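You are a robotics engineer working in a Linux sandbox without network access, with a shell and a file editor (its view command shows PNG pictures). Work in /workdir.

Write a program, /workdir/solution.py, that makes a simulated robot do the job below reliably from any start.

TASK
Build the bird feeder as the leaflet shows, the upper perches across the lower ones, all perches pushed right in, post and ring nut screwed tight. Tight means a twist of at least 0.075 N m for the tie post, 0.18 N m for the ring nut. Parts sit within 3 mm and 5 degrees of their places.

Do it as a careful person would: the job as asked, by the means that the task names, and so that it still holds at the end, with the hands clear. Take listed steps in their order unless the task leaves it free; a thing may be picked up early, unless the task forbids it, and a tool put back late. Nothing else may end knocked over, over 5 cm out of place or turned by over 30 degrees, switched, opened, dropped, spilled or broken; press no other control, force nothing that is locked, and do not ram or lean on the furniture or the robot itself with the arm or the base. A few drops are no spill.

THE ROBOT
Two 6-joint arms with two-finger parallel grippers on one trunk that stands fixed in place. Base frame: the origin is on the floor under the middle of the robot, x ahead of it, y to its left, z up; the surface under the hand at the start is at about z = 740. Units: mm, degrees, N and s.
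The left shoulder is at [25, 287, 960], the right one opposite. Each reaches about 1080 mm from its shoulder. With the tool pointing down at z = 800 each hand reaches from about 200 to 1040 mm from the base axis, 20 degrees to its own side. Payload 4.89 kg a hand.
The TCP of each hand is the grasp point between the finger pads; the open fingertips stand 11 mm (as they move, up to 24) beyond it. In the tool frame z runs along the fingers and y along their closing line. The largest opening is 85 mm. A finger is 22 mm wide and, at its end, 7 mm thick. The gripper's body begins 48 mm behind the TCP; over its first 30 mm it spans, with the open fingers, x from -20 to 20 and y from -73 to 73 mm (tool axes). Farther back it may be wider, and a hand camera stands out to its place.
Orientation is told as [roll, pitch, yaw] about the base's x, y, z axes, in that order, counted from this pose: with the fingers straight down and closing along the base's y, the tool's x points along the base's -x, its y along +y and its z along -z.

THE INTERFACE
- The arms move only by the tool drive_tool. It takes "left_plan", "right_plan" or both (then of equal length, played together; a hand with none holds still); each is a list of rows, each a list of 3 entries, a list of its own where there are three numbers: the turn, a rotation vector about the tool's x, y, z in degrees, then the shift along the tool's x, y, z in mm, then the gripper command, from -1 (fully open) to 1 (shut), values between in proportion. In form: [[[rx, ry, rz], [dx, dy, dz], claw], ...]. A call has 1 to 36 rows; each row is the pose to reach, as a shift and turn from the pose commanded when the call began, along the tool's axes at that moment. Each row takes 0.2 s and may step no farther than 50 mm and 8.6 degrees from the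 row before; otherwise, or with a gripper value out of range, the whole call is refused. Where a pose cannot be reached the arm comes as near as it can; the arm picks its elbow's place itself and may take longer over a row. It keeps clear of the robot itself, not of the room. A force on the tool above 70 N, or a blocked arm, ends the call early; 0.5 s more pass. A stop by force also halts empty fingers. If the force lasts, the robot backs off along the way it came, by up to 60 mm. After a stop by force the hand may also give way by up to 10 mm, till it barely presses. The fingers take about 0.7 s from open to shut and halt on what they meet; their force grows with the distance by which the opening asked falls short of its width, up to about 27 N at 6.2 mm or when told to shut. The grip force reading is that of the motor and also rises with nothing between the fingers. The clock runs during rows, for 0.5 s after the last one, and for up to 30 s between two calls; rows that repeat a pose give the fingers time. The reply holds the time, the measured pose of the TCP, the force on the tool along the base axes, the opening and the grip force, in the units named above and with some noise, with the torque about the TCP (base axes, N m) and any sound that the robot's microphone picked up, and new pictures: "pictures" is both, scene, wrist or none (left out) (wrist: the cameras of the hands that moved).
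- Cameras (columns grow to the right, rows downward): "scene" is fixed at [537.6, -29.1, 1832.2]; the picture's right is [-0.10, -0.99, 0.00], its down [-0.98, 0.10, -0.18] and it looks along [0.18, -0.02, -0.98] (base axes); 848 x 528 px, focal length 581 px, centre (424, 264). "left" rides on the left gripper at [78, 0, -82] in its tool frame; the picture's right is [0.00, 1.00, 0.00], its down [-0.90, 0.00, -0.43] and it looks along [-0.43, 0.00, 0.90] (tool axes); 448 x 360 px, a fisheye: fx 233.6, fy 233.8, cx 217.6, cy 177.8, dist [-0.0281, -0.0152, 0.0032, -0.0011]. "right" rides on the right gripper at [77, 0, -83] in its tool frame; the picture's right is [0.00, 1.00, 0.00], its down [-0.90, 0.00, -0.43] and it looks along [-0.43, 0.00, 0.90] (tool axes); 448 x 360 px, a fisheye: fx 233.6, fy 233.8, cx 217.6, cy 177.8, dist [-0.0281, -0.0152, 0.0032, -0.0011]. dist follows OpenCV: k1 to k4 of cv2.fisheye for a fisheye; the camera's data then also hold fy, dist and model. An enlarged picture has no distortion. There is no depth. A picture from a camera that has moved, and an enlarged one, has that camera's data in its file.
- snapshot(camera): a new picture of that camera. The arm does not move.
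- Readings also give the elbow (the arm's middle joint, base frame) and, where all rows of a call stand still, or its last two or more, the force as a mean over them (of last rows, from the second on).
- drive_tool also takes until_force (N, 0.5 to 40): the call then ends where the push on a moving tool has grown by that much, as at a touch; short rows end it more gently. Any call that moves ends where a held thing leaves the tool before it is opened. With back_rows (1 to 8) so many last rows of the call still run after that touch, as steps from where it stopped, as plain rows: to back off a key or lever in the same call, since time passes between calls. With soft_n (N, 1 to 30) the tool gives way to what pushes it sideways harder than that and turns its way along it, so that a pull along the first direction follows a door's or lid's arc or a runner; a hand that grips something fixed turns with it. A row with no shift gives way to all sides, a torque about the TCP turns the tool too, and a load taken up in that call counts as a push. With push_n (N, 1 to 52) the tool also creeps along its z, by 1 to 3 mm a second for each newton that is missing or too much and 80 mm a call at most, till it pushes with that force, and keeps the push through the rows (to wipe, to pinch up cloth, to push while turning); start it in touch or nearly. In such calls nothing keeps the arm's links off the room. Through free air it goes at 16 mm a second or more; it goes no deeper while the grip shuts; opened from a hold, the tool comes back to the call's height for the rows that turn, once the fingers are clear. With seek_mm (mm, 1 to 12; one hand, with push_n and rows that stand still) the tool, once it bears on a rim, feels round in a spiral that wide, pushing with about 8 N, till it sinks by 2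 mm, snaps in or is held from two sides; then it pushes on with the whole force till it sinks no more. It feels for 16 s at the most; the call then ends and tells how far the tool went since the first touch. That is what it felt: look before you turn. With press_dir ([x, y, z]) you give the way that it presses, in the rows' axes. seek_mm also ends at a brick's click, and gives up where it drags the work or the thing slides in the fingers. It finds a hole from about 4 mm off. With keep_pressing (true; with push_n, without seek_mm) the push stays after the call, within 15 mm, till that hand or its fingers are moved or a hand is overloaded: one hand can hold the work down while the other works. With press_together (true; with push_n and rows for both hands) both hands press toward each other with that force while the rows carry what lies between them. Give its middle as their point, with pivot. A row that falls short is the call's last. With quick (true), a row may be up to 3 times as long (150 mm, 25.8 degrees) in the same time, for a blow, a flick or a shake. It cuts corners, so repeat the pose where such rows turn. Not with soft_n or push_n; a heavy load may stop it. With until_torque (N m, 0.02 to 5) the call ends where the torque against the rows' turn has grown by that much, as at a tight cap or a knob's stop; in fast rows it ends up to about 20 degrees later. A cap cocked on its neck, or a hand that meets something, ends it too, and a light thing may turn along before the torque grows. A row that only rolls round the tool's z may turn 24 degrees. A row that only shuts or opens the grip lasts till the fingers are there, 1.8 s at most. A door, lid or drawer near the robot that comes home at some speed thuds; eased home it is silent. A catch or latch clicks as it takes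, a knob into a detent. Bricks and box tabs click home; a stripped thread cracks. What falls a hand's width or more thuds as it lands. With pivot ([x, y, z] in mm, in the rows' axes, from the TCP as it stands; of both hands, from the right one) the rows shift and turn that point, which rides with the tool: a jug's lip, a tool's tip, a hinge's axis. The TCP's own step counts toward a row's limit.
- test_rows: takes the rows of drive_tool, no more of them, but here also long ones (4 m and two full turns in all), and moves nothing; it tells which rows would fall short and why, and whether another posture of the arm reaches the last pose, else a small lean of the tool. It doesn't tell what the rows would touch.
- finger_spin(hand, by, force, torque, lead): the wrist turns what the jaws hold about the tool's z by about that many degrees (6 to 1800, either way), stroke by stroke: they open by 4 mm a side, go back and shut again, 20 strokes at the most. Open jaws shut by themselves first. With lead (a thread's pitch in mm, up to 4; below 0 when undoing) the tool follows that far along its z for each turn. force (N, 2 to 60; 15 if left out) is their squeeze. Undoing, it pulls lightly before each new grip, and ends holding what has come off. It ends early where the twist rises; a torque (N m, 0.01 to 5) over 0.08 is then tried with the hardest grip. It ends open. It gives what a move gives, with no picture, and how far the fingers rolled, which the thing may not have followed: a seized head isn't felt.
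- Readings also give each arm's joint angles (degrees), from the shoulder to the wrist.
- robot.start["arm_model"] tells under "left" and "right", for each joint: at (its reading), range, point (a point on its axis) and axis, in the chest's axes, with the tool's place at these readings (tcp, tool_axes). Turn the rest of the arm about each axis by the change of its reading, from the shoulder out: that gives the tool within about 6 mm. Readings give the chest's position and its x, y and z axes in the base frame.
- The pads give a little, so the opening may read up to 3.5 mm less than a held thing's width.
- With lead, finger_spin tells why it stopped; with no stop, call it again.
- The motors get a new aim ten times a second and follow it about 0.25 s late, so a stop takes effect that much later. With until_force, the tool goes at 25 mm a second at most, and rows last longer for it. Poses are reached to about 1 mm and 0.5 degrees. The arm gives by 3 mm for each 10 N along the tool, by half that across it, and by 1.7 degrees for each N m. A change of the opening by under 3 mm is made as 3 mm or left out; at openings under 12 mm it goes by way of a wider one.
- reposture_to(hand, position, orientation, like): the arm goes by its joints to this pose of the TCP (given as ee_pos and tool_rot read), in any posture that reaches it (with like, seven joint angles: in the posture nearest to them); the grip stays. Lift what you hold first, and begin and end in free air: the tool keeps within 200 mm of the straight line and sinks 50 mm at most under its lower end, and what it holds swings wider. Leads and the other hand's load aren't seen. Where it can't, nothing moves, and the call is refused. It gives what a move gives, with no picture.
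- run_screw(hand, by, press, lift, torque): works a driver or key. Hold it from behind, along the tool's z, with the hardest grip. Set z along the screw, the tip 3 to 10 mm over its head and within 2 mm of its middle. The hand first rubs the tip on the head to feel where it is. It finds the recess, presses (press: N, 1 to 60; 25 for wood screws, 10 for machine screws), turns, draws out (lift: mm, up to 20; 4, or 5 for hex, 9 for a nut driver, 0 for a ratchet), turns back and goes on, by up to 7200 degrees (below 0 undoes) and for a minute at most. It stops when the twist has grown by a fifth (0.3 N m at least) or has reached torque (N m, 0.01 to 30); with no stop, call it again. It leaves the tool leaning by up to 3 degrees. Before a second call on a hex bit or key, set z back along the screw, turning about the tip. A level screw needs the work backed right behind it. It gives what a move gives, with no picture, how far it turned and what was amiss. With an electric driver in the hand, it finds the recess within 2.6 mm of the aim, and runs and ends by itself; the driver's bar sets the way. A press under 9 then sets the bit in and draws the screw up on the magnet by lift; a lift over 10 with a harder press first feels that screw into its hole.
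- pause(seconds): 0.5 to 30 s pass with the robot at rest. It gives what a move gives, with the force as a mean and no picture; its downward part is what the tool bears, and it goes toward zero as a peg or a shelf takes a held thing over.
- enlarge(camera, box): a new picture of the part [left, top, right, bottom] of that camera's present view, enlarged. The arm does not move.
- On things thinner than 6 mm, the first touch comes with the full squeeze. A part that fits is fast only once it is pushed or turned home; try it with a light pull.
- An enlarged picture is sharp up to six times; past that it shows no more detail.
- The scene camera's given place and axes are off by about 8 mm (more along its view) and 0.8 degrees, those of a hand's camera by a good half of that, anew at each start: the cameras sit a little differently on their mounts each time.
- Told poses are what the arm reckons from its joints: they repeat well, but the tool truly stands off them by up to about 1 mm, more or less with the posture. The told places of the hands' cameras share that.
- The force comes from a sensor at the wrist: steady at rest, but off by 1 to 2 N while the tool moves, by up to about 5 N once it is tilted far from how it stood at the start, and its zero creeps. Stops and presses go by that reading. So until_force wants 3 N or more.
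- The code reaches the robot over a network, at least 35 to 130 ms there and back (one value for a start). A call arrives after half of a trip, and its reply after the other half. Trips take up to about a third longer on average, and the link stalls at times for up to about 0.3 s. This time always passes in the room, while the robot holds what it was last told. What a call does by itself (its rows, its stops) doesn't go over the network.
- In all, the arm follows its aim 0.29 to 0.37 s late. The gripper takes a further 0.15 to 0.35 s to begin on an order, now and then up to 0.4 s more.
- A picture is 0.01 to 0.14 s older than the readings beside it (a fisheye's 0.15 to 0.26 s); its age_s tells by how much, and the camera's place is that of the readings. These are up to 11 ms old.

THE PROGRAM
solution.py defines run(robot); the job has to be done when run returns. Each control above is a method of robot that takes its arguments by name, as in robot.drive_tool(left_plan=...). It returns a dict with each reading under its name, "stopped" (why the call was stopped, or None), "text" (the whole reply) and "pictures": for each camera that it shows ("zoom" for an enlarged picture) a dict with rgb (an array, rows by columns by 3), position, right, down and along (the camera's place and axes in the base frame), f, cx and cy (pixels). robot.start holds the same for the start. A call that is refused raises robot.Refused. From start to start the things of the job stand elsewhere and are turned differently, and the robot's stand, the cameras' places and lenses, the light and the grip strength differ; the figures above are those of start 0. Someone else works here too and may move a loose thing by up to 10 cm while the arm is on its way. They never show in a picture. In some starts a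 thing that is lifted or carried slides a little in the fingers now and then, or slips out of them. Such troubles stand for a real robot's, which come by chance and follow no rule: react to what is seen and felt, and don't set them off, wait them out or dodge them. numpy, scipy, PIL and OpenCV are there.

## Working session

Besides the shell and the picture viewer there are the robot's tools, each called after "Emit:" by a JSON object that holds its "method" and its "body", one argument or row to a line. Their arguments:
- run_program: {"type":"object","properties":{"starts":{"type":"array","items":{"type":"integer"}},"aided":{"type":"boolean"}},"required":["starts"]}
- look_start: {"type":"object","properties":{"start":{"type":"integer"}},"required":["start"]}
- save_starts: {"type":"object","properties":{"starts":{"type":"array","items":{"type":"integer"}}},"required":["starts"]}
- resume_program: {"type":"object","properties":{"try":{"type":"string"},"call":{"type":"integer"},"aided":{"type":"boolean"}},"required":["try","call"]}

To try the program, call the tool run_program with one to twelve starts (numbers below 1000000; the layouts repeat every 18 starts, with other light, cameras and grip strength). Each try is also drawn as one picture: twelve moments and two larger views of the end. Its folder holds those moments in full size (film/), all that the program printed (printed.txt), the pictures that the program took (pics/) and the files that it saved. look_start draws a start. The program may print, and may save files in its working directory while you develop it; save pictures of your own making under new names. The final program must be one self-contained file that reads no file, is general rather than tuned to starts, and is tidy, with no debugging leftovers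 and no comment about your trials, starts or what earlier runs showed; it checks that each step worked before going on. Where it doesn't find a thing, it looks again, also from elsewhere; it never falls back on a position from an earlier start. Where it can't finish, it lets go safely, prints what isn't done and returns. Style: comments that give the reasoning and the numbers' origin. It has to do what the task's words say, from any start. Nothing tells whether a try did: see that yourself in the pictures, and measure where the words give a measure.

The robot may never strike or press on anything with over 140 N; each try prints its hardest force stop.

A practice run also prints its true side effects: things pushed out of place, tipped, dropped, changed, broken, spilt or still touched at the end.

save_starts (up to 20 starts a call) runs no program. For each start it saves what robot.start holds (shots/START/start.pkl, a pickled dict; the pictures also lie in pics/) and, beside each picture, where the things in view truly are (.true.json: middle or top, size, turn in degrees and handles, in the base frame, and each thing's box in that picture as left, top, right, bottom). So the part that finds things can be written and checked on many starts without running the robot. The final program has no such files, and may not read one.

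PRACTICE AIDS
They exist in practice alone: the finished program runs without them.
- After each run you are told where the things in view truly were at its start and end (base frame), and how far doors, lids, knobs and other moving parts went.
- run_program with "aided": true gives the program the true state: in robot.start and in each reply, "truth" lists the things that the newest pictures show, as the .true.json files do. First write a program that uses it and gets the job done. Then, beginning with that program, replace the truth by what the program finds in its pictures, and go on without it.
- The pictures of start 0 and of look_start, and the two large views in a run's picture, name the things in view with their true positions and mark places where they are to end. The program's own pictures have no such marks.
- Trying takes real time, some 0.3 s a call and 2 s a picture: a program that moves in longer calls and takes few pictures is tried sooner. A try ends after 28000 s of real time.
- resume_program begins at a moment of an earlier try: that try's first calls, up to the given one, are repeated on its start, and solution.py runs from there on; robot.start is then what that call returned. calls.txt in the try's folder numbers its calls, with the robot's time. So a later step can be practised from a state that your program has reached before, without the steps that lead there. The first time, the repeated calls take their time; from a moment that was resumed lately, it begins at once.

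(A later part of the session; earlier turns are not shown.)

```bash
cd /workdir; cat src/f_bench.py
```

```text
# ----------------------------------------------------------------- the bench
# What lies where, and how that is found out.

def level(T):
    """A pose with its lean taken out."""
    return pose(rot(Z * np.degrees(np.arctan2(T[1, 0], T[0, 0]))), T[:3, 3])


def on_table(T):
    return shift(Z * (TABLE - T[2, 3])) @ level(T)


def parking(arm):
    """Before the table, out of the other arm's way."""
    return pose(DOWN, [350, 400 * arm.side, 980])


def farness(tools, target, mm=100):
    """A cost for poses: 1 for so many mm, and 1 for 60 degrees, from a target."""
    cosine = (np.einsum("...ij,ij", tools[..., :3, :3], target[:3, :3]) - 1) / 2
    return norm(tools[..., :3, 3] - target[:3, 3], axis=-1) / mm + np.degrees(np.arccos(np.clip(cosine, -1, 1))) / 60


class Bench:
    def __init__(self, robot):
        self.robot = robot
        self.left, self.right = self.arms = Arm(robot, LEFT), Arm(robot, RIGHT)
        self.things, self.dish, self.table = [], None, None
        self.place = None  # where on the table the feeder is built
        self.calibrated, self.surveys = False, 0
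        self.steadying = None  # the arm that holds the feeder
        self.lost = {}  # for a kind, where one of its parts was before it went missing
        self.mistaken = []  # (kind, place) of what was taken for a part, and did not bear that out
        self.shunned = []  # tool poses at which taking hold went wrong
        self.laid = []  # poses in which the present step's part has been laid down

    def other(self, arm):
        return self.right if arm is self.left else self.left

    def nearer_arm(self, point):
        return self.left if point[1] > 0 else self.right

    def built(self, kind=None):
        """The feeder's parts, lowest first."""
        things = [thing for thing in self.things if thing.home is not None and kind in (None, thing.kind)]
        return sorted(things, key=lambda thing: thing.home[2, 3])

    def loose(self, kind):
        held = [arm.load for arm in self.arms]
        return [thing for thing in self.things if thing.kind is kind and thing.home is None and thing not in held]

    def is_on_feeder(self, thing):
        return np.abs(apply(inv(self.dish.pose), thing.middle)[:2]).max() < 64

    def cradles(self, things=None):
        """The stretches of rack under the perches."""
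        return [Thing(CRADLE, level(perch.pose)) for perch in self.loose(PERCH)
                if abs(perch.lowest - RACK_TOP) < 4.5 and perch in (things or self.things)]

    def holders(self, thing):
        """The holder that a thing stands in, as a list."""
        return [holder for holder in self.loose(HOLDER) if thing.kind is POST and near_alike(POST, holder.pose, thing.pose, 15, 15)]

    def sign_of(self, thing):
        """What a loose thing is measured by."""
        return Thing(FOOT, thing.pose) if self.holders(thing) else thing

    def relocate(self, thing, at):
        for moved in self.holders(thing) + [thing]:
            moved.pose = at

    def lose(self, thing):
        self.lost[thing.kind] = thing.middle
        self.things = [other for other in self.things if other not in [thing] + self.holders(thing)]

    def reject(self, thing):
        self.mistaken.append((thing.kind, thing.middle))
        self.lose(thing)

    def misled(self, kind, point):
        return sum(other is kind and norm((place - point)[:2]) < 15 for other, place in self.mistaken)

    def set_feeder(self, dish_pose):
        for thing in self.built():
            thing.pose = dish_pose @ thing.home

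    def room(self, arm, without=(), more=()):
        """The obstacles for an arm. Unless it holds the feeder, the other arm is parked before this one moves."""
        other = self.other(arm)
        clouds = [thing.cloud for thing in self.things + self.cradles() if thing is not arm.load and thing not in without]
        clouds.append(arm_cloud(other.side, other.tool if other is self.steadying else parking(other), other.gap))
        return Room(clouds + list(more), self.table)

    def travel(self, arm, target):
        other = self.other(arm)
        if other is not self.steadying and not other.is_at(parking(other), 15):
            clouds = [arm_cloud(arm.side, arm.tool, arm.gap)]
            other.follow(route(other, parking(other), self.room(other, more=clouds)))
        if not arm.is_at(target, 2):
            arm.follow(route(arm, target, self.room(arm)))

    # -- looking over the table

    def overviews(self, ahead=45):
        """A picture from each hand, held high over its half of the table; from another place each time.

        It begins 75 mm behind the camera, so it shows the table's front edge while that is less than this far ahead of it.
        The scene camera is not used: it may look so flatly that the parts hide each other.
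        """
        pictures, R = [], rot(-Y * 8) @ DOWN  # leaning out, so that the fingers do not hide the far parts
        x = min(self.table.front + ahead, 755) if self.table else 590  # the arms reach no farther at this height
        y = 240 - 90 * (self.surveys // 2 % 2)
        self.surveys += 1
        for arm in self.arms:
            eye = np.array([x, arm.side * y, 1220])
            tool = pose(R, eye - R @ arm.camera[:3, 3])
            if self.table:
                self.travel(arm, tool)
            else:
                arm.move(tool, 40)  # from where the hands start this is upward, above all that stands on the table
            pictures.append(arm.overview())
        return pictures

    def take_stock(self, pictures, kinds):
        self.table = Table(pictures)
        self.things = [self.dish, Thing(LEAFLET, self.table.leaflet)]
        self.seek(pictures, kinds)

    def first_look(self):
        """Finds the dish and the tall things, learns how the hands' cameras really sit, and then finds the rest."""
        pictures = self.overviews()
        fits = find(pictures, DISH, 1, [], Table(pictures).holds)
        if not fits:
            raise Trouble("the dish is not to be seen")
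        self.dish = Thing(DISH, on_table(fits[0].pose))
        self.dish.home = np.eye(4)
        self.take_stock(pictures, [POST])
        left, right = (self.calibrate(arm) for arm in self.arms)
        apart = six(inv(left) @ right)
        if norm(apart) > 4:
            raise Trouble("the two hands' cameras disagree about the dish")
        self.dish.pose = on_table(left @ motion(apart / 2))
        self.take_stock(self.overviews(), KINDS)
        self.calibrated = True
        if any(len(self.loose(kind)) < kind.count for kind in KINDS):
            self.survey()

    def seek(self, pictures, kinds, patience=2):
        """Looks for those parts of the given kinds that are not accounted for; not where patience others proved false."""
        def within(kind, point, margin):
            return self.table.holds(point, margin) and self.misled(kind, point) < patience

        for kind in kinds:
            for sought in (FOOT, POST) if kind is POST else (kind,):
                wanted = kind.count - sum(thing.kind is kind for thing in self.things)
                # A small part may have fallen into the dish, and differs from it in colour.
                known = [(thing.kind.shape, thing.pose) for thing in self.things + self.cradles()
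                         if thing is not self.dish or kind.colour in ("green", "any")]
                for fit in find(pictures, sought, wanted, known, partial(within, kind), kind in self.lost) if wanted else ():
                    self.things += [Thing(kind, fit.pose)] + [Thing(HOLDER, fit.pose)] * (sought is FOOT)

    def survey(self):
        """Looks over the table again: keeps what is where it was, and seeks the rest."""
        pictures = self.overviews(130 - 70 * (self.surveys % 2))
        members = [(thing.kind.shape, thing.home) for thing in self.built() if not thing.kind.shape.clear]
        feeder, at = Kind("feeder", 1, "green", Shape(members=members), turns(Z, 1), [Z], []), self.dish.pose
        fits = [locate(picture, feeder.shape, at, shift(at[:3, 3]), [5, 5, 2, .2, .2, 8], tries=24, keep=3) for picture in pictures]
        if not any(fit.holds for fit in fits):
            fits += find(pictures, feeder, 1, [], self.table.holds)
        fit = max(fits, key=lambda fit: fit.score)
        if fit.score < .2:
            raise Trouble("the feeder is not to be seen")
        self.set_feeder(on_table(fit.pose))
        for thing in [thing for kind in KINDS for thing in self.loose(kind) if not self.is_on_feeder(thing)]:
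            seen = self.sign_of(thing)
            for picture in sorted(pictures, key=lambda picture: norm(picture.eye - seen.middle)):
                near = picture.around(seen.middle, seen.kind.shape.radius + 25)
                fit = self.refit(near, seen, [3, 3, 3, 2, 2, 2])
                if fit.score > LIKELY + .06 and self.misled(thing.kind, thing.middle) < 2:
                    # What was measured from nearby is known better than from here, unless it has been moved since.
                    if not (thing.measured and near_alike(thing.kind, thing.pose, fit.pose, 4, 8)):
                        self.relocate(thing, fit.pose)
                        thing.measured = False
                elif fit.count > .5 * len(near.lines(seen.kind.shape, seen.pose)[0]):
                    self.lose(thing)
                else:
                    continue  # something else hides it from this side
                break
        self.seek(pictures, KINDS)

    def views_of(self, arm, point, distance):
        """The free and reachable tool poses that have a point in the middle of the hand camera's picture."""
        room, views = self.room(arm), []
        for yaw, tilt, roll in itertools.product(range(-100, 101, 25), (-15, 0, 20, 45), (-20, 0, 20)):
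            R = rot(Z * yaw) @ rot(X * roll) @ rot(-Y * tilt) @ DOWN
            tool = pose(R, point - R @ apply(arm.camera, Z * distance))
            q = joints_for(arm.side, tool)
            if not np.isnan(q[0]) and min(room.hand_slack(tool, hand_boxes(0, WIDEST), 40), room.arm_slack(forward(arm.side, q)[1], 40)) > 39:
                views.append(tool)
        return np.array(views).reshape(-1, 4, 4)

    def hidden(self, thing, sight):
        """The share of a thing that the feeder's other parts hide from an eye that stands off it by sight."""
        points, eye = thing.cloud[::len(thing.kind.shape.skin) // 60 + 1], thing.middle + sight
        return np.any([other.kind.shape.hides(apply(inv(other.pose), points), apply(inv(other.pose), eye))
                       for other in self.built() if other is not thing and not other.kind.shape.clear], axis=0).mean()

    def scout(self, kind):
        """Seeks a part with the hands' cameras, from where one went missing outward."""
        table, last = self.table, self.lost.setdefault(kind, self.dish.middle)
        spots = block(table.front + np.array([80, 220, 360]), np.arange(table.end + 70, table.wall, 140), (TRAY,))
        for spot in sorted(spots, key=lambda spot: norm((spot - last)[:2])):
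            arm = self.nearer_arm(spot)
            views = self.views_of(arm, spot, 290)
            if len(views):
                self.travel(arm, views[(farness(views, arm.tool) - 8 * (views @ arm.camera)[:, 2, 2] ** 2).argmin()])
                self.seek([arm.picture(spot, 125).less(*arm.hand)], [kind], 3)
                if self.loose(kind):
                    return
        self.mistaken.clear()  # what was given up may have been the part after all
        raise Trouble(f"a {kind.name} is not to be found")

    # -- looking closely

    def calibrate(self, arm):
        """Views the dish from five sides. The mount is right if all views agree; returns the dish's pose."""
        views = self.views_of(arm, self.dish.middle, 270)
        if len(views) < 5:
            raise Trouble(f"the {arm.name} arm cannot view the dish")
        views = views[views[:, 2, 2] < -.8] if (views[:, 2, 2] < -.8).sum() > 12 else views
        chosen = [views[farness(views, pose(DOWN, self.dish.middle)).argmin()]]
        while len(chosen) < 5:
            chosen.append(views[np.min([farness(views, tool) for tool in chosen], axis=0).argmax()])
        seen, dish = [], self.dish.pose
        for tool in sorted(chosen, key=lambda tool: joints_for(arm.side, tool)[5]):
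            self.travel(arm, tool)
            doubt = 8 if seen else 14
            picture = arm.picture(dish[:3, 3], 100 + 2 * doubt)
            fit = locate(picture, DISH.shape, dish, shift(dish[:3, 3]), [doubt, doubt, 9, .7, .7, 1.5], [arm.hand], 60, 10)
            if fit.score < LIKELY:
                raise Trouble("the dish is not where it was")
            dish = fit.pose
            seen.append((arm.tool, dish))
        flat = on_table(dish)

        def errors(x):
            # Told poses are good to about half a mm and 0.15 degrees, the mounts to 6 mm and 0.6 degrees.
            apart = [six(inv(flat @ motion(x[6:])) @ about(tool, motion(x[:6])) @ T) / [.5, .5, .5, .15, .15, .15] for tool, T in seen]
            return np.r_[np.ravel(apart), x[:6] / [6, 6, 6, .6, .6, .6], x[8:11] / [.5, .1, .1]]

        solved = least_squares(errors, np.zeros(12))
        if np.abs(solved.fun).max() > 6:
            raise Trouble(f"the {arm.name} camera's views of the dish disagree")
        arm.mount = motion(solved.x[:6]) @ arm.mount
        return flat @ motion(solved.x[6:])

    def refit(self, picture, thing, sigma, frame=None, hands=(), expected=None):
        """The Fit of a thing near its known (or another) pose, leaving out what other things and the hands hide."""
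        shape, sight = thing.kind.shape, unit(thing.middle - picture.eye)
        expected = thing.pose if expected is None else expected
        blockers = [arm.hand for arm in self.arms if arm in hands or arm is self.steadying]
        for other in self.things:
            aside = norm(np.cross(other.middle - thing.middle, sight))
            if other is not thing and not other.kind.shape.clear and aside < other.kind.shape.radius + shape.radius:
                if thing.kind is not FOOT or other.kind not in (POST, HOLDER):
                    blockers.append((other.kind.shape, other.pose))
        frame = shift(apply(expected, shape.middle)) if frame is None else frame
        roll = 0
        if thing.kind is NUT:
            # Gripping or spinning leaves its ring at any angle. That is allowed for in the fit, but not passed on.
            roll = six(inv(expected) @ locate(picture, shape, expected, expected, [2, 2, 2, 2, 2, 55], blockers).pose)[5]
        fit = locate(picture, shape, expected @ turn(Z * roll), frame, sigma, blockers, tries=16, keep=3)
        fit.pose = fit.pose @ turn(Z * -roll)
        return fit

    def settle(self, picture, thing, fit, hands):
        """One view tells little of a part's distance. If the part lies flat, the height of its floor tells the rest."""
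        shape, middle = thing.kind.shape, apply(fit.pose, thing.kind.shape.middle)
        up = max((fit.pose[:3, :3] @ up for up in thing.kind.ups), key=lambda up: up[2])
        flat = about(shift(middle), turn(unit(np.cross(up, Z)) * angle(up, Z))) @ fit.pose
        lowest, sight, fits = apply(flat, shape.corners)[:, 2].min(), unit(middle - picture.eye), []
        for floor in {FOOT: [TRAY], PERCH: [RACK_TOP, TRAY, TABLE]}.get(thing.kind, [TRAY, TABLE]):
            if angle(up, Z) < max(5, 200 / shape.radius) and abs(floor - lowest) < 7:
                expected = shift(sight * (floor - lowest) / min(sight[2], -.3)) @ flat
                fits.append(self.refit(picture, thing, [2, 2, .3, .3, .3, 2], None, hands, expected))
        # A perch has few lines, and fits well at any distance.
        least = fit.score * (.7 if thing.kind is PERCH else .87)
        return max([other for other in fits if other.score > least], key=lambda other: other.score, default=fit)

    def look_at_part(self, arm, thing):
        """Measures a loose part and its neighbours from nearby."""
        seen = self.sign_of(thing)
        kind, radius = seen.kind, seen.kind.shape.radius
        picture = arm.picture(seen.middle, radius + 15)
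        fit = self.refit(picture, seen, [4, 4, 4, 4, 4, 4], hands=[arm])
        if len(kind.ups) > 2 and (radius < 30 or fit.score < SURE):
            # From above, a small part's ways of lying are easily mixed up.
            known = [(other.kind.shape, other.pose) for other in self.things if other is not thing]
            rival = recognise(picture, kind, kind.ups, thing.middle, known + [arm.hand])
            if rival and rival.merit > fit.score - .05 and not near_alike(kind, rival.pose, fit.pose, 3, 6):
                fit = max(fit, self.refit(picture, thing, [2] * 6, None, [arm], rival.pose), key=lambda fit: fit.score)
        if not fit.holds:
            self.reject(thing)
            raise Trouble(f"a {thing.kind.name} is not where it was")
        self.relocate(thing, self.settle(picture, seen, fit, [arm]).pose)
        thing.measured = True
        neighbours = [other for k in (ROOF, COLLAR, PORT, NUT, WASHER, TUBE) for other in self.loose(k) if other is not thing
                      and norm(other.middle - thing.middle) < min(radius, 45) + other.kind.shape.radius + 25]
        if neighbours and seen is thing:
            picture = arm.picture(thing.middle, 120)
            for other in neighbours:
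                fit = self.refit(picture, other, [3, 3, 3, 2, 2, 2], hands=[arm])
                if fit.score > LIKELY and fit.count > 150 and not (other.measured and near_alike(other.kind, other.pose, fit.pose, 3, 6)):
                    other.pose = fit.pose

    def inspect(self, thing):
        """Goes to measure a loose part, from as steeply above it as there is room for."""
        arm = self.nearer_arm(thing.middle)
        views = self.views_of(arm, self.sign_of(thing).middle, 200)
        thing.measured = True  # if there is no view of it, it is known as well as it will be
        if len(views):
            self.travel(arm, views[(farness(views, arm.tool) - 8 * (views @ arm.camera)[:, 2, 2] ** 2).argmin()])
            self.look_at_part(arm, thing)

    def look_at_feeder(self, arm, member, doubt, spot=None, radius=None):
        """Measures one of the feeder's parts (or just a spot of it) and moves the rest along; returns the Fit."""
        spot = member.middle if spot is None else spot
        picture = arm.picture(spot, (radius or member.kind.shape.radius) + 2 * doubt)
        fit = self.refit(picture, member, [doubt, doubt, 1.5, .4, .4, .7 * doubt], shift(spot), [arm])
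        if fit.holds:
            self.set_feeder(fit.pose @ inv(member.home))
        return fit

    def find_feeder(self, arm):
        """Measures where the feeder stands by its dish, or by its roof where that hides most of the dish."""
        roofs = [roof for roof in self.built(ROOF) if roof.done]
        covered = roofs and self.hidden(self.dish, (arm.tool @ arm.camera)[:3, 3] - self.dish.middle) > .7
        fit = self.look_at_feeder(arm, roofs[0] if covered else self.dish, 3)
        # From some poses a hand hides it, and then the picture says nothing against it.
        if fit.count > 120 and not fit.holds:
            raise Trouble("the feeder is not where it was")

    def look_at_load(self, arm):
        """Measures how the held part sits. The pads fix it along their closing line, and against all turns but one."""
        thing, pads = arm.load, arm.tool @ shift(Z * 12)
        # Of the post only the foot matters, and that is far from the pads.
        picture = arm.picture(*((thing.pose[:3, 3], 45) if thing.kind is POST else (thing.middle, thing.kind.shape.radius + 8)))
        fit = self.refit(picture, thing, [.6, .5, .6, .5, 1, .5], pads, [arm], arm.tool @ arm.taken)
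        slid = self.refit(picture, thing, [1, .7, 1, 1, 3, 1] if thing.kind is POST else [5, .7, 5, 2, 8, 2], pads, [arm])
        if slid.holds and slid.score > fit.score + .04:
            fit, arm.taken = slid, inv(arm.tool) @ slid.pose
        # If it cannot be made out, it is taken to sit as it did; the moves that follow go by touch.
        if fit.holds:
            thing.pose, arm.hold = fit.pose, inv(arm.tool) @ fit.pose
```

```bash
cd /workdir; cat src/g_hands.py
```

```text
# ------------------------------------------------------------------ handling
# The moves that every step is made of.

def from_above(height, width):
    """The one grasp that can spin a round part: along its axis, with the fingertips at that height on it."""
    return np.array([pose(DOWN, Z * (height + fingertip(width)))]), np.array([width]), np.zeros(1)


SPIN_GRASP = {POST: from_above(166, 13), NUT: from_above(3, 24)}


class Hands(Bench):
    def close_on(self, arm, tool, width):
        """From the standoff, goes in and shuts the jaws."""
        arm.open_to(width + OPEN)
        arm.move(tool @ shift(-Z * STANDOFF))
        if arm.feel(tool, 5, 5) > 2.5:
            self.shunned.append(tool)
            arm.move(tool @ shift(-Z * STANDOFF))
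            raise Trouble("a finger met something on its way in")
        arm.grip(0)
        # The pads give, so the opening may read up to 3.5 mm under the width.
        if not width - 4.5 < arm.gap < width + 2:
            self.shunned.append(tool)
            shut = arm.gap
            self.let_go(arm, max(width, shut))
            raise Trouble(f"the jaws shut to {shut:.0f} mm on a part of {width:.0f} mm")
        arm.width = arm.gap

    def let_go(self, arm, width=None):
        arm.load = arm.goal = None
        arm.open_to(min((width or arm.width) + OPEN, WIDEST))
        if self.steadying is arm:
            self.steadying = None
        arm.move(arm.tool @ shift(-Z * STANDOFF), 12)

    def wariness(self, tools):
        """A cost for grasps that are like one that went wrong."""
        return sum((4 * (farness(tools, tool) < .2) for tool in self.shunned), np.zeros(len(tools)))

    def reach_for(self, arm, plan_for, look):
        """Goes to the standoff of a plan, looks, and plans again, until what it sees from there bears the plan out.

        plan_for(extra) plans with a further cost for the tool's poses. Tells whether the hand has taken hold.
        """
        plan = plan_for(self.wariness)
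        for looks in range(5):
            if plan is None:
                break
            standoff = plan[2][0] @ shift(-Z * STANDOFF)
            if looks and farness(arm.tool, standoff) < .4:
                self.close_on(arm, plan[2][0], plan[1])
                return True
            self.travel(arm, standoff)
            arm.open_to(plan[1] + OPEN)
            look()
            here = arm.tool @ shift(Z * STANDOFF)
            plan = plan_for(lambda tools: self.wariness(tools) + np.minimum(farness(tools, here), 1) * (2 + 2 * looks))
        return False

    # -- loose parts

    def lying_site(self, arm, thing, extra):
        # What is threaded on the post has to rise over its tip.
        posts = [post for post in self.built(POST) if norm((post.middle - thing.middle)[:2]) < 15]
        rise = max([45] + [apply(post.pose, POST.shape.corners)[:, 2].max() + 15 - thing.lowest for post in posts])
        lift = [shift(Z * up) for up in np.linspace(0, rise, int(rise / 30) + 2)]
        floor = np.clip(thing.lowest, TABLE, TRAY)
        return Site([thing.pose @ S for S in thing.kind.alike], lift, self.room(arm, [thing]), floor, extra)

    def free_site(self, arm, kind, side, onward=None):
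        """Free, flat places near one side of the feeder to lay a part down, best the way up that it is built in.

        onward(poses): what it will cost to go on from each.
        """
        table, grid, radius, lift = self.table, self.table.grid, kind.shape.radius, [shift(Z * up) for up in (0, 45)]
        holders = self.loose(HOLDER)
        if kind is POST and holders and arm.load and arm.load.pose[2, 2] > .9:
            return Site([level(holders[0].pose) @ S for S in kind.alike], lift, self.room(arm, holders))
        flat = np.maximum(depth_in(table.bare), depth_in(~table.bare))
        points = np.vstack([thing.cloud[::4] for thing in self.things + self.cradles() if thing is not arm.load])
        apart = cKDTree(points[:, :2]).query(grid[..., :2], distance_upper_bound=radius + 90)[0]
        cost = norm(grid[..., :2] - self.dish.pose[:2, 3] - [20, 220 * side], axis=2) / 150 + np.maximum(radius + 90 - apart, 0) / 15
        # Farther out than 750 mm, an arm cannot lean its hand every way.
        cost += np.maximum(radius + 20 - flat, 0) / 4 + np.maximum(norm(grid[..., :2] - PAN[:2] * [1, side], axis=2) - 750, 0) / 30
        inside = (grid[..., 0] > table.front + radius + 30) & (grid[..., 0] < table.front + 400) & (grid[..., 1] < table.wall - 150)
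        cost[~inside | (grid[..., 1] < table.end + 100) | (flat < .7 * radius) | (apart < radius + 12)] = np.inf
        # Without its holder the post would not stand.
        ups, poses, drops, bias = kind.ups[1:] if kind is POST else kind.ups, [], [], []
        for _ in range(4):
            cell = np.unravel_index(cost.argmin(), cost.shape)
            for up in ups:
                lying = resting_poses(kind, up, TRAY)[0]
                for yaw, S in itertools.product(range(0, 360, 30), kind.alike[::6] if len(kind.alike) == ROUND else kind.alike):
                    poses.append(shift(grid[cell]) @ turn(Z * yaw) @ lying @ S)
                    drops.append(shift(Z * (TABLE - TRAY) * table.bare[cell]))
                    bias.append(cost[cell] + angle(up, Z) / 12)
            # The last resort for a load is to set it down as it hangs under the hand, and leave it to topple.
            for yaw in range(0, 360, 30) if arm.load else ():
                hanging = turn(Z * yaw) @ pose(DOWN) @ arm.hold
                poses.append(shift(grid[cell] + Z * (TRAY - apply(hanging, kind.shape.corners)[:, 2].min(initial=-26))) @ hanging)
                drops.append(shift(Z * (TABLE - TRAY) * table.bare[cell]))
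                bias.append(cost[cell] + 40)
            cost[norm(grid - grid[cell], axis=2) < 90] = np.inf
        poses = np.array(poses)
        bias = np.array(bias) + (np.minimum(onward(poses), 25) if onward else 0)
        # If it is laid down once more, the way it lay before did not serve.
        bias += sum(5 * (farness(poses, pose(T[:3, :3] @ S[:3, :3]), np.inf) < .8) for T in self.laid for S in kind.alike[:4])
        # A fingertip may touch down first; the part then sinks the last few mm when it is let go.
        return Site(np.array(drops) @ poses, lift, self.room(arm), TABLE - 7, None, bias)

    def take(self, kind, arms, site_for):
        """Takes the part of a kind, and by the arm, that suits site_for(arm) best; tells whether it did."""
        things = self.loose(kind)
        # One that lies on the feeder is in the way of any other.
        things = [thing for thing in things if self.is_on_feeder(thing)] or things
        best = (np.inf,)
        for arm in arms:
            site = site_for(arm)
            for thing in things:
                plan = choose(arm.side, grasps_of(kind), [self.lying_site(arm, thing, self.wariness), site], best[0] - .3)
                best = (plan[0], arm, thing, site) if plan else best
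        if np.isinf(best[0]):
            return False
        _, arm, thing, site = best
        before, misgrips = thing.pose, len(self.shunned)
        try:
            if not self.reach_for(arm, lambda extra: choose(arm.side, grasps_of(kind), [self.lying_site(arm, thing, extra), site]),
                                  lambda: self.look_at_part(arm, thing)):
                # Seen from nearby it lies otherwise, so the choice is open again.
                return not np.allclose(before, thing.pose, atol=1.5) and self.take(kind, arms, site_for)
        finally:
            self.mistaken += [(kind, thing.middle)] * (len(self.shunned) - misgrips)
        lift = self.lying_site(arm, thing, None).way[-1]
        self.things += self.cradles([thing])
        arm.load, thing.measured = thing, False
        arm.hold = arm.taken = inv(arm.tool) @ thing.pose
        arm.move(lift @ arm.tool, 8)
        return True

    def lay(self, arm, site=None):
        """Puts the load down at a free place."""
        plan = choose(arm.side, arm.grasp, [site or self.free_site(arm, arm.load.kind, arm.side)])
        if plan is None:
            raise Trouble(f"there is no place to put the {arm.load.kind.name} down")
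        self.travel(arm, shift(Z * 45) @ plan[2][0])
        # It may be a tray's height lower than it looked.
        arm.feel(shift(Z * (TABLE - TRAY - 4)) @ plan[2][0], 4, 2.5)
        self.laid.append(arm.load.pose)
        self.let_go(arm)

    def fetch(self, kind, arms, site_for):
        """Gets a part into one of the given hands, held so that it suits site_for(arm); returns the arm and the plan.

        Both are None if a part first had to be sought, measured, or laid down in a better way.
        """
        def relay_site(arm):
            return self.free_site(arm, kind, arms[0].side, lambda poses: np.min(
                [handiness(hand.side, grasps_of(kind), site_for(hand), poses) for hand in arms], axis=0))

        steadying = self.steadying
        if not any(arm.load for arm in self.arms) and not self.take(kind, arms, site_for):
            self.free_feeder()
            if not self.loose(kind):
                self.scout(kind)
            # Seen from afar, a part may seem to lie worse than it does.
            rough = [thing for thing in self.loose(kind) if not thing.measured]
            for thing in rough:
                self.inspect(thing)
            if rough:
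                return None, None
            if not self.take(kind, self.arms, relay_site):
                for thing in self.loose(kind):
                    self.reject(thing)
                raise Trouble(f"no {kind.name} can be taken")
        arm = self.left if self.left.load else self.right
        plan = self.steadying is steadying and arm in arms and arm.load.kind is kind and choose(arm.side, arm.grasp, [site_for(arm)])
        if plan:
            return arm, plan
        self.free_feeder()
        self.lay(arm, relay_site(arm) if arm.load.kind is kind else None)
        return None, None

    # -- the feeder as a whole

    def free_feeder(self):
        if self.steadying:
            self.let_go(self.steadying)

    def effort(self, arm, member, more=(), cost=None):
        """The cost of the best hold on one of the feeder's parts."""
        site = Site([member.pose @ S for S in member.kind.alike], [np.eye(4)], self.room(arm, [member], more), TABLE, cost)
        return (choose(arm.side, grasps_of(member.kind), [site]) or [np.inf])[0]

    def hold_feeder(self, arm, member, grasps, way=lambda dish: [np.eye(4)], more=(), cost=lambda tools: 0):
        """Takes hold of one of the feeder's parts, so as to allow the motions way(the dish's pose)."""
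        def plan_for(extra):
            moves = way(self.dish.pose)
            room = self.room(arm, self.built() if len(moves) > 1 else [member], more)
            site = Site([member.pose @ S for S in member.kind.alike], moves, room, TABLE, lambda tools: extra(tools) + cost(tools))
            return choose(arm.side, grasps, [site])

        if arm.load:
            self.lay(arm)
        if not self.reach_for(arm, plan_for, lambda: self.find_feeder(arm)):
            raise Trouble(f"there is no safe way to take hold of the {member.kind.name}")

    def move_feeder(self, member, grasps, yaw):
        """Carries the feeder, just clear of what is in its way, to its place (or back there) and to a heading."""
        points = np.vstack([thing.cloud for thing in self.things + self.cradles() if thing.home is None])
        passed = cKDTree(np.linspace(self.dish.pose[:2, 3], self.place, 20)).query(points[:, :2])[0] < 100
        lift = points[passed, 2].max(initial=TRAY) + 8 - TABLE  # the arm sags by up to 3 mm under its weight

        def way(dish):
            # A half turn goes clockwise, so that it could only tighten the thread that it is turned by.
            swing = (yaw - six(level(dish))[5] + 225) % 360 - 225
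            moves = [shift(share * (np.r_[self.place, 0] - dish[:3, 3] * [1, 1, 0])) @ about(shift(dish[:3, 3]), turn(Z * swing * share))
                     for share in np.linspace(0, 1, 7)]
            return [np.eye(4)] + [shift(Z * lift) @ move for move in moves] + moves[-1:]

        arm = self.nearer_arm(self.dish.middle)
        self.hold_feeder(arm, member, grasps, way)
        hold, poses = inv(arm.tool) @ self.dish.pose, [move @ arm.tool for move in way(self.dish.pose)]
        steps = [A @ motion(six(inv(A) @ B) * share) for A, B in zip(poses[1:-2], poses[2:-1]) for share in np.arange(1, 6) / 5]
        member.done = False  # if the feeder is not seen to have followed, that thread has to be tightened again
        try:
            arm.follow(arm.line(poses[1], 5))
            arm.follow(steps)
        finally:
            arm.feel(shift(Z * (poses[0][2, 3] - 1 - arm.tool[2, 3])) @ arm.tool, 4, 2.5)
            self.set_feeder(on_table(arm.tool @ hold))
            self.let_go(arm)
        self.find_feeder(arm)
        member.done = True

    def face(self, direction, side):
        """Turns the feeder by its post (or nut) until a direction, given in the dish's axes, points at an arm's side."""
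        if angle(self.dish.pose[:3, :3] @ direction, Y * side) > 12:
            self.free_feeder()
            top = (self.built(NUT) or self.built(POST))[0]
            self.move_feeder(top, SPIN_GRASP[top.kind], 90 * side - np.degrees(np.arctan2(direction[1], direction[0])))

    def steady(self, members, more=(), height=None):
        """Has the left hand hold the feeder by one of the given parts, from its own side, and if need be near a height."""
        def cost(tools):
            pads = tools[:, 2, 3] + 10 * tools[:, 2, 2]
            return 3 * np.maximum(.6 + tools[:, 1, 2], 0) + (np.abs(pads - height) / 12 if height else 0)

        if self.steadying is None:
            member = min(members, key=lambda member: self.effort(self.left, member, more, cost))
            self.hold_feeder(self.left, member, grasps_of(member.kind), more=more, cost=cost)
            self.steadying = self.left
```

```bash
cd /workdir; cat src/h_job.py src/i_run.py; cat dev/harness.py
```

```text
# ------------------------------------------------------------------- the job
# Places are in the dish's axes, as the parts' sizes stack up.

POST_TOP, STOREY = 250, 88
THREAD = 4.5  # the post and the nut slide on till this far from home, and have to be turned from there
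SAG = about(shift(X * -29), turn(Y * 2.7))  # a perch that is let go tips by its pin's play
TIGHT = {POST: .075, NUT: .18}  # N m, as the task asks


class Job(Hands):
    def __init__(self, robot):
        super().__init__(robot)
        self.last_looks, self.minded = 0, False  # minded: all perches were seen to be right in after the last step

    def aim(self, arm, offset):
        """The tool's pose that has the held part at an offset from its goal."""
        return self.dish.pose @ shift(offset) @ arm.goal @ inv(arm.hold)

    def short_of(self, arm, out):
        """How far the held part still is from its goal, along the way out."""
        middle = arm.load.kind.shape.middle
        return float((apply(inv(self.dish.pose) @ arm.load.pose, middle) - apply(arm.goal, middle)) @ out)

    def bring(self, kind, homes, out, clear, arms):
        """Fetches a part and brings it clear mm out from one of its homes; returns the arm, or None if it had to be relaid."""
        homes = [home @ S for home in homes for S in kind.alike]

        def site_for(arm):
            way = [shift(self.dish.pose[:3, :3] @ out * d) for d in np.linspace(0, clear, int(clear / 30) + 2)]
            return Site([self.dish.pose @ home for home in homes], way, self.room(arm))

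        arm, plan = self.fetch(kind, arms, site_for)
        if arm:
            arm.goal = homes[plan[3][0]]
            self.travel(arm, self.aim(arm, out * clear))
            self.look_at_load(arm)
        return arm

    def push_in(self, arm, out, gate, seat, forces, host):
        """Moves the load home from gate mm out, where it meets its host; it is in once it is within seat mm.

        forces: the pushes to try in turn, once it has entered.
        """
        for tries in range(4):
            if tries:
                arm.feel(self.aim(arm, out * (gate + 5)), 10, 3)
                self.look_at_load(arm)
            self.look_at_feeder(arm, host, 1.5)
            arm.move(self.aim(arm, out * (gate + 3)))
            for force in forces:
                # The arm gives by 3 mm for each 10 N, so it aims that much and some more beyond the seat.
                arm.feel(self.aim(arm, out * -(2 + .4 * force)), force, 1.5)
                if tries and self.short_of(arm, out) > max(gate - 3, seat):
                    arm.seek(self.dish.pose[:3, :3] @ -out, 1 + tries, 10)
                left = self.short_of(arm, out)
                _log("   left", round(left, 1), force)
                if out[2] > .5 and left < -3.2:
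                    break  # it came down beside its host
                if left < seat:
                    return
                if left > gate - 3:
                    break  # it has not entered
        raise Trouble(f"the {arm.load.kind.name} does not go home")

    def thread(self, arm, entry, gate):
        """Lowers the load over the post's tip, which it meets at most entry mm above its home, down to its host."""
        post = self.built(POST)[0]
        arm.move(self.aim(arm, Z * (entry + 5)))
        self.look_at_feeder(arm, post, 1.5, apply(post.pose, Z * 215), 30)
        arm.move(self.aim(arm, Z * (entry + 4)))
        if arm.feel(self.aim(arm, Z * (gate + 5)), 5, 5) > 2:
            arm.seek(-Z, 3, 8)
            if self.short_of(arm, Z) > gate + 7 and arm.feel(self.aim(arm, Z * (gate + 5)), 5, 5) > 2:
                raise Trouble(f"the {arm.load.kind.name} caught on the post")
        self.look_at_load(arm)

    def build_in(self, arm):
        arm.load.home = arm.goal
        self.set_feeder(self.dish.pose)
        self.let_go(arm)

    def withdraw(self, arm, out, clear):
        """Takes the load out again the way it came; if it is stuck, it is left for the check to judge."""
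        way = self.dish.pose[:3, :3] @ out * (clear - self.short_of(arm, out))
        if not arm.is_empty and arm.feel(shift(way) @ arm.tool, 12, 5) > 5:
            self.build_in(arm)

    def put_on(self, kind, homes, host, entry, gate, arms, seat=1.2):
        """Lowers a part onto the feeder. entry, gate: heights over home where it passes the post's tip, and meets its host."""
        arm = self.bring(kind, homes, Z, max(entry, gate) + 15, arms)
        if arm:
            self.find_feeder(arm)
            try:
                if entry > gate:
                    self.thread(arm, entry, gate)
                self.push_in(arm, Z, gate, seat, (8,) if kind in TIGHT else (8, 20, 35), host)
            except Trouble:
                self.withdraw(arm, Z, max(entry, gate) + 15)
                raise
            self.build_in(arm)
        return arm

    def amiss(self, arm, thing, out, limit=2.4):
        """Looks at a part that was let go. None if it sits at home; else its pose, askew or more than limit mm out."""
        shape = thing.kind.shape
        for looks in range(3):
            if looks or arm is None:
                self.free_feeder()
                arm = arm or self.nearer_arm(thing.middle)
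                views = np.vstack([self.views_of(arm, thing.middle, distance) for distance in (190, 260, 330)])
                if not len(views):
                    raise Trouble(f"the {thing.kind.name} cannot be viewed")
                # Best is a new view, from nearby, square to the way out, and with nothing in between.
                sights = (views @ arm.camera)[:, :3, 3] - thing.middle
                cost = np.abs(np.minimum(farness(views, arm.tool), 3) - 1.5) + norm(sights, axis=1) / 150
                cost += 6 * np.abs(unit(sights) @ self.dish.pose[:3, :3] @ out) + [8 * self.hidden(thing, sight) for sight in sights]
                self.travel(arm, views[cost.argmin()])
            self.find_feeder(arm)
            # The post's height shows only at its upper end.
            spot = apply(thing.pose, Z * 205) if thing.kind is POST else thing.middle
            picture = arm.picture(spot, min(shape.radius, 70) + 12)
            frame = pose(self.dish.pose[:3, :3], spot)
            play = [1.5 if thing.kind is PERCH else .5] * 3
            home, along, askew = (self.refit(picture, thing, sigma, frame, [arm]) for sigma in (
                np.r_[.6, .6, .6, play], np.r_[.6 + 3 * np.abs(out), play], [3, 3, 5, 5, 5, 5 + 5 * looks]))
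            _log("   check", thing.kind.name, [(round(f.score, 2), six(inv(frame) @ f.pose @ inv(thing.pose) @ frame)) for f in (home, along, askew)])
            # A fit with more freedom always scores a little higher, so it has to win clearly. A perch cannot sit askew.
            if askew.score > max(home.score, along.score, LIKELY) + .08 and thing.kind is not PERCH:
                return None if near_alike(thing.kind, askew.pose, thing.pose, limit, 4) else askew.pose
            best = along if along.score > home.score + .02 else home
            if best.holds:
                return best.pose if (apply(best.pose, shape.middle) - thing.middle) @ frame[:3, :3] @ out > limit else None
        self.lose(thing)
        raise Trouble(f"the {thing.kind.name} is not in its place")

    def unchecked(self, kind):
        return next((thing for thing in self.built(kind) if not thing.done), None)

    def fit(self, kind, *how):
        """Puts a part on, as put_on does, and makes sure that it has gone right down. If not, it counts as loose again."""
        arm = None if self.unchecked(kind) else self.put_on(kind, *how)
        thing = self.unchecked(kind)
        if thing:
            seen = self.amiss(arm, thing, Z)
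            if seen is not None:
                thing.home, thing.pose = None, seen
                raise Trouble(f"the {kind.name} does not sit right")
            thing.done = True

    def screw_on(self, kind, home, host, gate, handles):
        """Sets a part on its thread and spins it tight, while the left hand keeps the feeder from turning along.

        It meets the thread gate mm above home, and slides on it to within THREAD mm.
        """
        arm, at, grasp = self.right, self.dish.pose @ home, SPIN_GRASP[kind]
        sweep = [arm_cloud(RIGHT, at @ turn(Z * a) @ grasp[0][0], grasp[1][0] + OPEN)[::3] for a in range(0, 360, 30)]
        sweep.append(apply(at, kind.shape.skin))
        thing = self.unchecked(kind)
        if not thing:
            self.steady(handles, sweep)
            if not self.put_on(kind, [shift(Z * THREAD) @ home], host, 0, gate - THREAD, [arm], 3.7):
                return
        # Only that it stands there matters as yet.
        self.amiss(None if thing else arm, self.unchecked(kind), Z)
        thing = self.unchecked(kind)
        self.steady(handles, sweep)
        # The wrist starts in the middle of its range, to have room for long strokes.
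        self.hold_feeder(arm, thing, grasp, cost=lambda tools: np.abs(joints_for(arm.side, tools)[:, 5]) / 30)
        tight = arm.tighten(TIGHT[kind])
        thing.home = home
        self.set_feeder(self.dish.pose)
        self.let_go(arm)
        # Its height tells a cocked thread from a tight one, and is best seen from the side.
        seen = self.amiss(None, thing, Z)
        if seen is not None:
            thing.home = shift(Z * (seen - thing.pose)[2, 3]) @ home
        if seen is not None or not tight:
            raise Trouble(f"the {kind.name} is not tight yet")
        thing.done = True

    # -- the leaflet's steps

    def set_dish(self):
        """Step 1. The dish goes to bare table, square to the robot, as near to both arms as there is room for."""
        table = self.table
        points = np.vstack([thing.cloud for thing in self.things if thing is not self.dish])
        grid = table.grid[..., :2]
        own = np.abs(apply(inv(self.dish.pose), table.grid)[..., :2]).max(2) < 80
        before = table.front - grid[..., 0]
        # Its corners sweep a circle of 95 mm when it is turned, which may stand out over the table's edge.
        free = depth_in((table.bare | own | (before > -10)) & (before < 22))
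        apart = cKDTree(points[::5, :2]).query(grid, distance_upper_bound=160)[0]
        cost = 8 * np.maximum(105 - np.minimum(free, apart), 0) + .1 * norm(grid - self.dish.pose[:2, 3], axis=2)
        # Parts that are left beside it need room for a finger, and what slips near it should not fall off the table.
        cost += 1.5 * np.maximum(140 - apart, 0) + .5 * np.maximum(130 + before, 0)
        # The right hand has to reach over the finished feeder to spin the nut, which it does up to 838 mm out.
        left, right = (norm(grid - PAN[:2] * [1, side], axis=2) for side in (LEFT, RIGHT))
        cost += np.maximum(np.maximum(left, right + 20), 780) + 10 * np.maximum(right - 815, 0)
        self.place = grid[np.unravel_index(cost.argmin(), cost.shape)]
        self.move_feeder(self.dish, grasps_of(DISH), round(six(self.dish.pose)[5] / 90) * 90)

    def fit_post(self):
        """Step 2. The stud stands 12 mm high."""
        self.screw_on(POST, shift(Z * 16), self.dish, 12, [self.dish] + self.built(COLLAR))

    def fit_collar(self, storey):
        """Steps 3 and 7."""
        if storey == 0:
            homes, host = [shift(Z * 18) @ turn(Z * a) for a in (0, 90)], self.dish
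        else:
            host = self.built(COLLAR)[0]
            homes = [shift(Z * STOREY) @ host.home @ turn(Z * 90)]
        self.fit(COLLAR, homes, host, POST_TOP - homes[0][2, 3], 8, self.arms)

    def open_side(self, kind, storey, side):
        """Turns a slotted wall that still lacks a part of this kind to an arm; returns its collar and its axes (x outward)."""
        collar = self.built(COLLAR)[storey]
        walls = [collar.home @ S for S in COLLAR.alike]
        taken = [thing.home[:3, 3] for thing in self.built(kind) if thing.done]
        walls = [W for W in walls if all(norm(place - apply(W, [45, 0, 30])) > 35 for place in taken)]
        # Of two that are equally far round, it is the one that a clockwise turn brings there.
        wall = max(walls, key=lambda W: (self.dish.pose @ W)[:2, 0] @ [-.5, 1] * side)
        self.face(wall[:3, 0], side)
        return collar, wall

    def fit_port(self, storey):
        """Steps 4 and 8."""
        collar, wall = self.open_side(PORT, storey, LEFT)
        self.fit(PORT, [wall @ shift([33.17, 0, 41.55])], collar, 28, 28, [self.left])

    def fit_perch(self, storey):
        """Steps 5 and 9. The left hand holds the collar against the push."""
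        collar, wall = self.open_side(PERCH, storey, RIGHT)
        arm, out, home = self.right, wall[:3, 0], wall @ shift([49, 0, 17.7])
        self.steady([collar], height=TABLE + home[2, 3])
        perch = self.unchecked(PERCH)
        if perch:
            self.hold_feeder(arm, perch, grasps_of(PERCH))
        elif self.bring(PERCH, [home], out, 30, [arm]):
            try:
                self.push_in(arm, out, 17, 2, (6, 14, 22), self.dish)
            except Trouble:
                self.withdraw(arm, out, 30)
                raise
        else:
            return
        # A push makes sure that it is right in; a firmer one if it was seen to stand out. From 30 N on the collar would tip.
        arm.feel(shift(self.dish.pose[:3, :3] @ out * -25) @ arm.tool, 22 if perch else 12, 1.5)
        if perch:
            self.let_go(arm)
        else:
            arm.goal = home @ SAG
            self.build_in(arm)
        self.free_feeder()
        # This view is aslant and may be off by 2 mm, so that the firmer push counts for more; a last look follows.
        self.unchecked(PERCH).done = self.amiss(arm, self.unchecked(PERCH), out, 5 if perch else 2.4) is None

    def fit_tube(self, storey):
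        """Steps 6 and 10."""
        host = self.built(COLLAR)[storey]
        home = shift(Z * 56) @ host.home
        self.fit(TUBE, [home], host, POST_TOP - home[2, 3], 8, self.arms)

    def fit_roof(self):
        """Step 11."""
        self.fit(ROOF, [shift(Z * 195)], self.dish, POST_TOP - 195, 7, self.arms[::-1], 2.5)

    def fit_washer(self):
        """Step 12."""
        self.fit(WASHER, [shift(Z * 231)], self.built(ROOF)[0], POST_TOP - 231, POST_TOP - 231, self.arms[::-1])

    def fit_nut(self):
        """Step 13."""
        self.screw_on(NUT, shift(Z * 240), self.built(WASHER)[0], POST_TOP - 240, self.built(COLLAR) + self.built(TUBE))

    def mind_perches(self):
        """The perches sit loosely, so that later work can shake one outward; its step is then open again."""
        for perch in self.built(PERCH):
            # A square view is good to about a mm. What is left after another push may be that error.
            perch.done = self.amiss(None, perch, unit(perch.home[:3, 3] * [1, 1, 0]), 1.8 + .4 * self.last_looks) is None
        self.last_looks += 1
        self.minded = all(perch.done for perch in self.built(PERCH))

    def steps_left(self):
        """(name, action) of the steps that are still to do, in the leaflet's order."""
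        steps = [(DISH, 0, self.set_dish), (POST, 0, self.fit_post)]
        for storey in (0, 1):
            steps += [(kind, storey, partial(action, storey)) for kind, action in (
                (COLLAR, self.fit_collar), (PORT, self.fit_port), (PORT, self.fit_port),
                (PERCH, self.fit_perch), (PERCH, self.fit_perch), (TUBE, self.fit_tube))]
        steps += [(ROOF, 1, self.fit_roof), (WASHER, 1, self.fit_washer), (NUT, 1, self.fit_nut)]
        left = [] if self.calibrated else [("first look", self.first_look)]
        done = [(thing.kind, thing.home[2, 3] > STOREY) for thing in self.built() if thing.done]
        for k, (kind, storey, action) in enumerate(steps):
            if (kind, storey) in done:
                done.remove((kind, storey))
            else:
                number = sum(step[0] is kind for step in steps[:k + 1])
                left.append((kind.name + (f" {number}" if kind.count > 1 else ""), action))
        return left + [("last look at the perches", self.mind_perches)] * (not self.minded)

    def recover(self):
        """After trouble: empties the hands and looks over the table again."""
        for arm in self.arms:
            arm.read(self.robot.pause(seconds=.5))
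            if arm.load and arm.is_empty:
                if arm.goal is not None and norm((arm.load.pose - self.dish.pose @ arm.goal)[:2, 3]) < 20:
                    # It slipped over its place and may have fallen in; the check will tell.
                    self.build_in(arm)
                else:
                    self.lose(arm.load)
                    self.let_go(arm)
        self.free_feeder()
        for arm in self.arms:
            if arm.load:
                # Left in the hand it would be carried off the table, and a new grip may be a better one.
                self.lay(arm)
        if self.calibrated:
            self.survey()

    def finish(self):
        """Leaves the hands empty and clear of the work."""
        self.free_feeder()
        for arm in self.arms:
            if arm.load:
                arm.feel(shift(Z * (TABLE - arm.load.lowest)) @ arm.tool, 4, 5)
                self.let_go(arm)
        if self.table:
            for arm in self.arms:
                self.travel(arm, parking(arm))

    def work(self, rounds=14):
        """Does the next step; tells whether it got done in so many rounds."""
        name, troubled, self.laid = self.steps_left()[0][0], False, []
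        for _ in range(rounds):
            try:
                if troubled:
                    self.recover()
                troubled = False
                self.steps_left()[0][1]()
            except Exception as trouble:  # also a refused call, or a picture that the reckoning breaks down on
                print(f"{name}: {trouble}")
                troubled = True
            if name not in dict(self.steps_left()):
                return True
        return False
def run(robot):
    job = Job(robot)
    while job.steps_left() and job.work():
        pass
    try:
        job.finish()
    except Exception as trouble:
        print(f"clearing the hands: {trouble}")
    left = [name for name, _ in job.steps_left()]
    print("Not done: " + ", ".join(left) if left else "The feeder is built.")


# ======================================================== development harness
import pickle as _pk, time as _tm, os as _os, traceback as _tb, glob as _gl, json as _js
np.set_printoptions(precision=1, suppress=True, linewidth=200)
_LOG = open('log.txt', 'w', buffering=1)
def _log(*a): _print(*a, file=_LOG)
_KINDS = {k.name + str(k.count): k for k in KINDS + [DISH, LEAFLET, HOLDER, FOOT, CRADLE]}
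_KINDS['holder1'] = HOLDER
class _Proxy:
    def __init__(s, r): s._r = r; s.n = 0; s.start = r.start; s.Refused = r.Refused; s.truth = None; s.t = 0
    def __getattr__(s, name):
        f = getattr(s._r, name)
        def g(**kw):
            s.n += 1
            r = f(**kw)
            if r.get('truth'):
                s.truth = r['truth']; C = [t['centre'] for t in s.truth if t['name'] == 'port collar']
                for t in s.truth:
                    for c in C:
                        d = np.array(t['centre']) - c
                        if t['name'] == 'perch' and abs(d[2] + 15) < 5 and 50.5 < norm(d[:2]) < 62: _log(f'  #{s.n} PERCH OUT {d}')
            s.t = r.get('time_s', s.t)
            if name not in ('enlarge', 'snapshot'):
                sd = 'left' if 'left_plan' in kw or kw.get('hand') == 'left' else 'right'
                rows = kw.get(sd + '_plan')
                o = {k: v for k, v in kw.items() if not k.endswith('_plan')}
                extra = [l.split('; the commanded')[0] for l in r['text'].split('\n') if l.strip() and not l.startswith(('left_', 'right_', 'chest', 'time', 'truth')) and 'joints allow' not in l]
                _log(f"  #{s.n} {s.t:.0f}s {sd[0]} {len(rows) if rows else name} {o or ''} p{np.array(r[sd+'_ee_pos'])} r{np.array(r[sd+'_tool_rot']).round()} F{np.array(r[sd+'_contact_force'])} g{r[sd+'_finger_gap']}", *extra)
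            return r
        return g
def _flat(o, memo):
    """classes of the solution cannot be pickled by name here, so they are stored as tagged dicts"""
    if isinstance(o, _Proxy): return ('@robot',)
    if isinstance(o, Kind): return ('@kind', o.name + str(o.count))
    if type(o).__name__ in ('Job', 'Arm', 'Thing', 'Table'):
        if id(o) in memo: return ('@ref', id(o))
        memo[id(o)] = 1
        return ('@obj', id(o), type(o).__name__, {k: _flat(v, memo) for k, v in o.__dict__.items()})
    if isinstance(o, dict) and any(isinstance(k, Kind) for k in o): return ('@dict', [_flat(v, memo) for v in o.items()])
    if isinstance(o, (list, tuple)): return ('@seq', type(o).__name__, [_flat(v, memo) for v in o])
    return ('@val', o)
def _unflat(o, memo):
    if o[0] == '@robot': return _ROBOT
    if o[0] == '@kind': return _KINDS[o[1]]
    if o[0] == '@ref': return memo[o[1]]
    if o[0] == '@obj':
        x = memo[o[1]] = object.__new__(globals()[o[2]])
        for k, v in o[3].items(): setattr(x, k, _unflat(v, memo))
        return x
    if o[0] == '@dict': return dict(_unflat(v, memo) for v in o[1])
    if o[0] == '@seq': return {'list': list, 'tuple': tuple}[o[1]](_unflat(v, memo) for v in o[2])
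    return o[1]
def _draw(p, items, name):
    im = ((p.rgb[:, :, ::-1] / 255.) ** .6 * 255).astype(np.uint8); sc = min(2, 900 / p.size.max())
    im = cv2.resize(im, None, fx=sc, fy=sc, interpolation=cv2.INTER_CUBIC)
    for sh, T, bl in items:
        for x, y in p.lines(sh, T, bl)[1]:
            cv2.circle(im, (int(((x + .5) * sc - .5) * 16), int(((y + .5) * sc - .5) * 16)), 10, (0, 0, 255), -1, cv2.LINE_AA, 4)
    _os.makedirs('fits', exist_ok=True); cv2.imwrite(f'fits/{name}.jpg', im)
_locate, _depth = locate, [0]
_NAMES = {id(k.shape): k.name for k in KINDS + [DISH, FOOT]}
def locate(picture, shape, expected, frame, sigma, blockers=(), tries=24, keep=4):
    t0 = _tm.time(); fit = _locate(picture, shape, expected, frame, sigma, blockers, tries, keep)
    if not _depth[0]:
        nm = _NAMES.get(id(shape), 'feeder'); c = apply(fit.pose, shape.middle); tr = ''
        if _ROBOT.truth:
            e = min((c - t['centre'] for t in _ROBOT.truth), key=norm); tr = f'vs truth {e}' if norm(e) < 15 else ''
        _log(f"  #{_ROBOT.n} fit {nm} {fit.score:.2f} n{fit.count} at {c} moved {six(inv(frame) @ fit.pose @ inv(expected) @ frame)} {tr} {_tm.time()-t0:.1f}s")
        if picture.size.max() <= 448:
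            _draw(picture, [(shape, fit.pose, blockers)], f'{_ROBOT.n:04d}_{nm.replace(" ", "")}')
            if KEEP:
                _pk.dump(dict(rgb=picture.rgb, camera=picture.camera, f=picture.f, centre=picture.centre, pose=fit.pose, expected=expected, frame=frame, sigma=sigma,
                          blockers=[(_NAMES.get(id(s)) or round(float(np.abs(s.solids[0][:, 1]).min() * 2)), T) for s, T in blockers]), open(f'fits/{_ROBOT.n:04d}_{nm.replace(" ", "")}.pkl', 'wb'))
    return fit
_recognise = recognise
def recognise(picture, kind, ups, spot, known):
    _depth[0] += 1
    try: fit = _recognise(picture, kind, ups, spot, known)
    finally: _depth[0] -= 1
    if fit and fit.merit > .3: _log(f"  recognised {kind.name} {fit.merit:.2f} at {apply(fit.pose, kind.shape.middle)} up {fit.pose[2,:3]}")
    return fit
_choose = choose
def choose(side, grasps, sites, limit=np.inf):
    t0 = _tm.time(); p = _choose(side, grasps, sites, limit)
    _log(f"  plan {'LR'[side<0]}", p and f"{p[0]:.1f} " + ' '.join(f"z{T[:3,2]} x{T[:3,0]}" for T in p[2]), f"{_tm.time()-t0:.1f}s")
    return p
_route = route
def route(*a):
    t0 = _tm.time(); r = _route(*a)
    if _tm.time() - t0 > 2: _log(f'  route {len(r)} rows {_tm.time()-t0:.1f}s')
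    return r
def run(robot):
    global _ROBOT
    _ROBOT = _Proxy(robot); first = 0
    if RESUME:
        first, _ROBOT.n, flat = _pk.load(open(f'/workdir/runs/{RESUME[0]}/ck{RESUME[1]}.pkl', 'rb'))
        job = _unflat(flat, {})
        if 'scene' not in robot.start.get('pictures', {}): _ROBOT.start = {**robot.start, 'pictures': {'scene': {'rgb': np.zeros((528, 848, 3))}}}
    else:
        job = Job(_ROBOT)
    t0 = _tm.time(); globals().get("PRE", lambda job: None)(job)
    # checkpoints of older versions
    for t in job.things: t.__dict__.setdefault('measured', False)
    for k, v in dict(calibrated=True, mistaken=[], lost={}, shunned=[], last_looks=0, minded=False).items(): job.__dict__.setdefault(k, v)
    for a in job.arms: a.__dict__.setdefault("aimed", a.tool); a.__dict__.setdefault("goal", None)
    while True:
        left = job.steps_left(); k = 19 - len(left)
        _pk.dump((k, _ROBOT.n, _flat(job, {})), open(f'ck{k}.pkl', 'wb'))
        _log(f'=== {k} {left[0][0] if left else "end"} call {_ROBOT.n} sim {_ROBOT.t:.0f}s real {_tm.time()-t0:.0f}s')
        if not left or k >= (LAST or 99):
            EXTRA(job)
            if not left: job.finish()
            break
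        try:
            if not job.work(ROUNDS): print('GAVE UP', k, left[0][0]); job.finish(); break
        except Exception:
            _log(_tb.format_exc()); print('FAILED', k, left[0][0], _tb.format_exc()[-400:]); break
    _log('mounts', [six(a.mount).round(2).tolist() for a in job.arms])
_print = print
def print(*a, **k):
    _print(*a, **k)
    if not k: _log('!!!', *a)
    import sys
    if sys.exc_info()[0] not in (None, Trouble): _log('BUG', _tb.format_exc()); _print('BUG', _tb.format_exc()[-300:])
```

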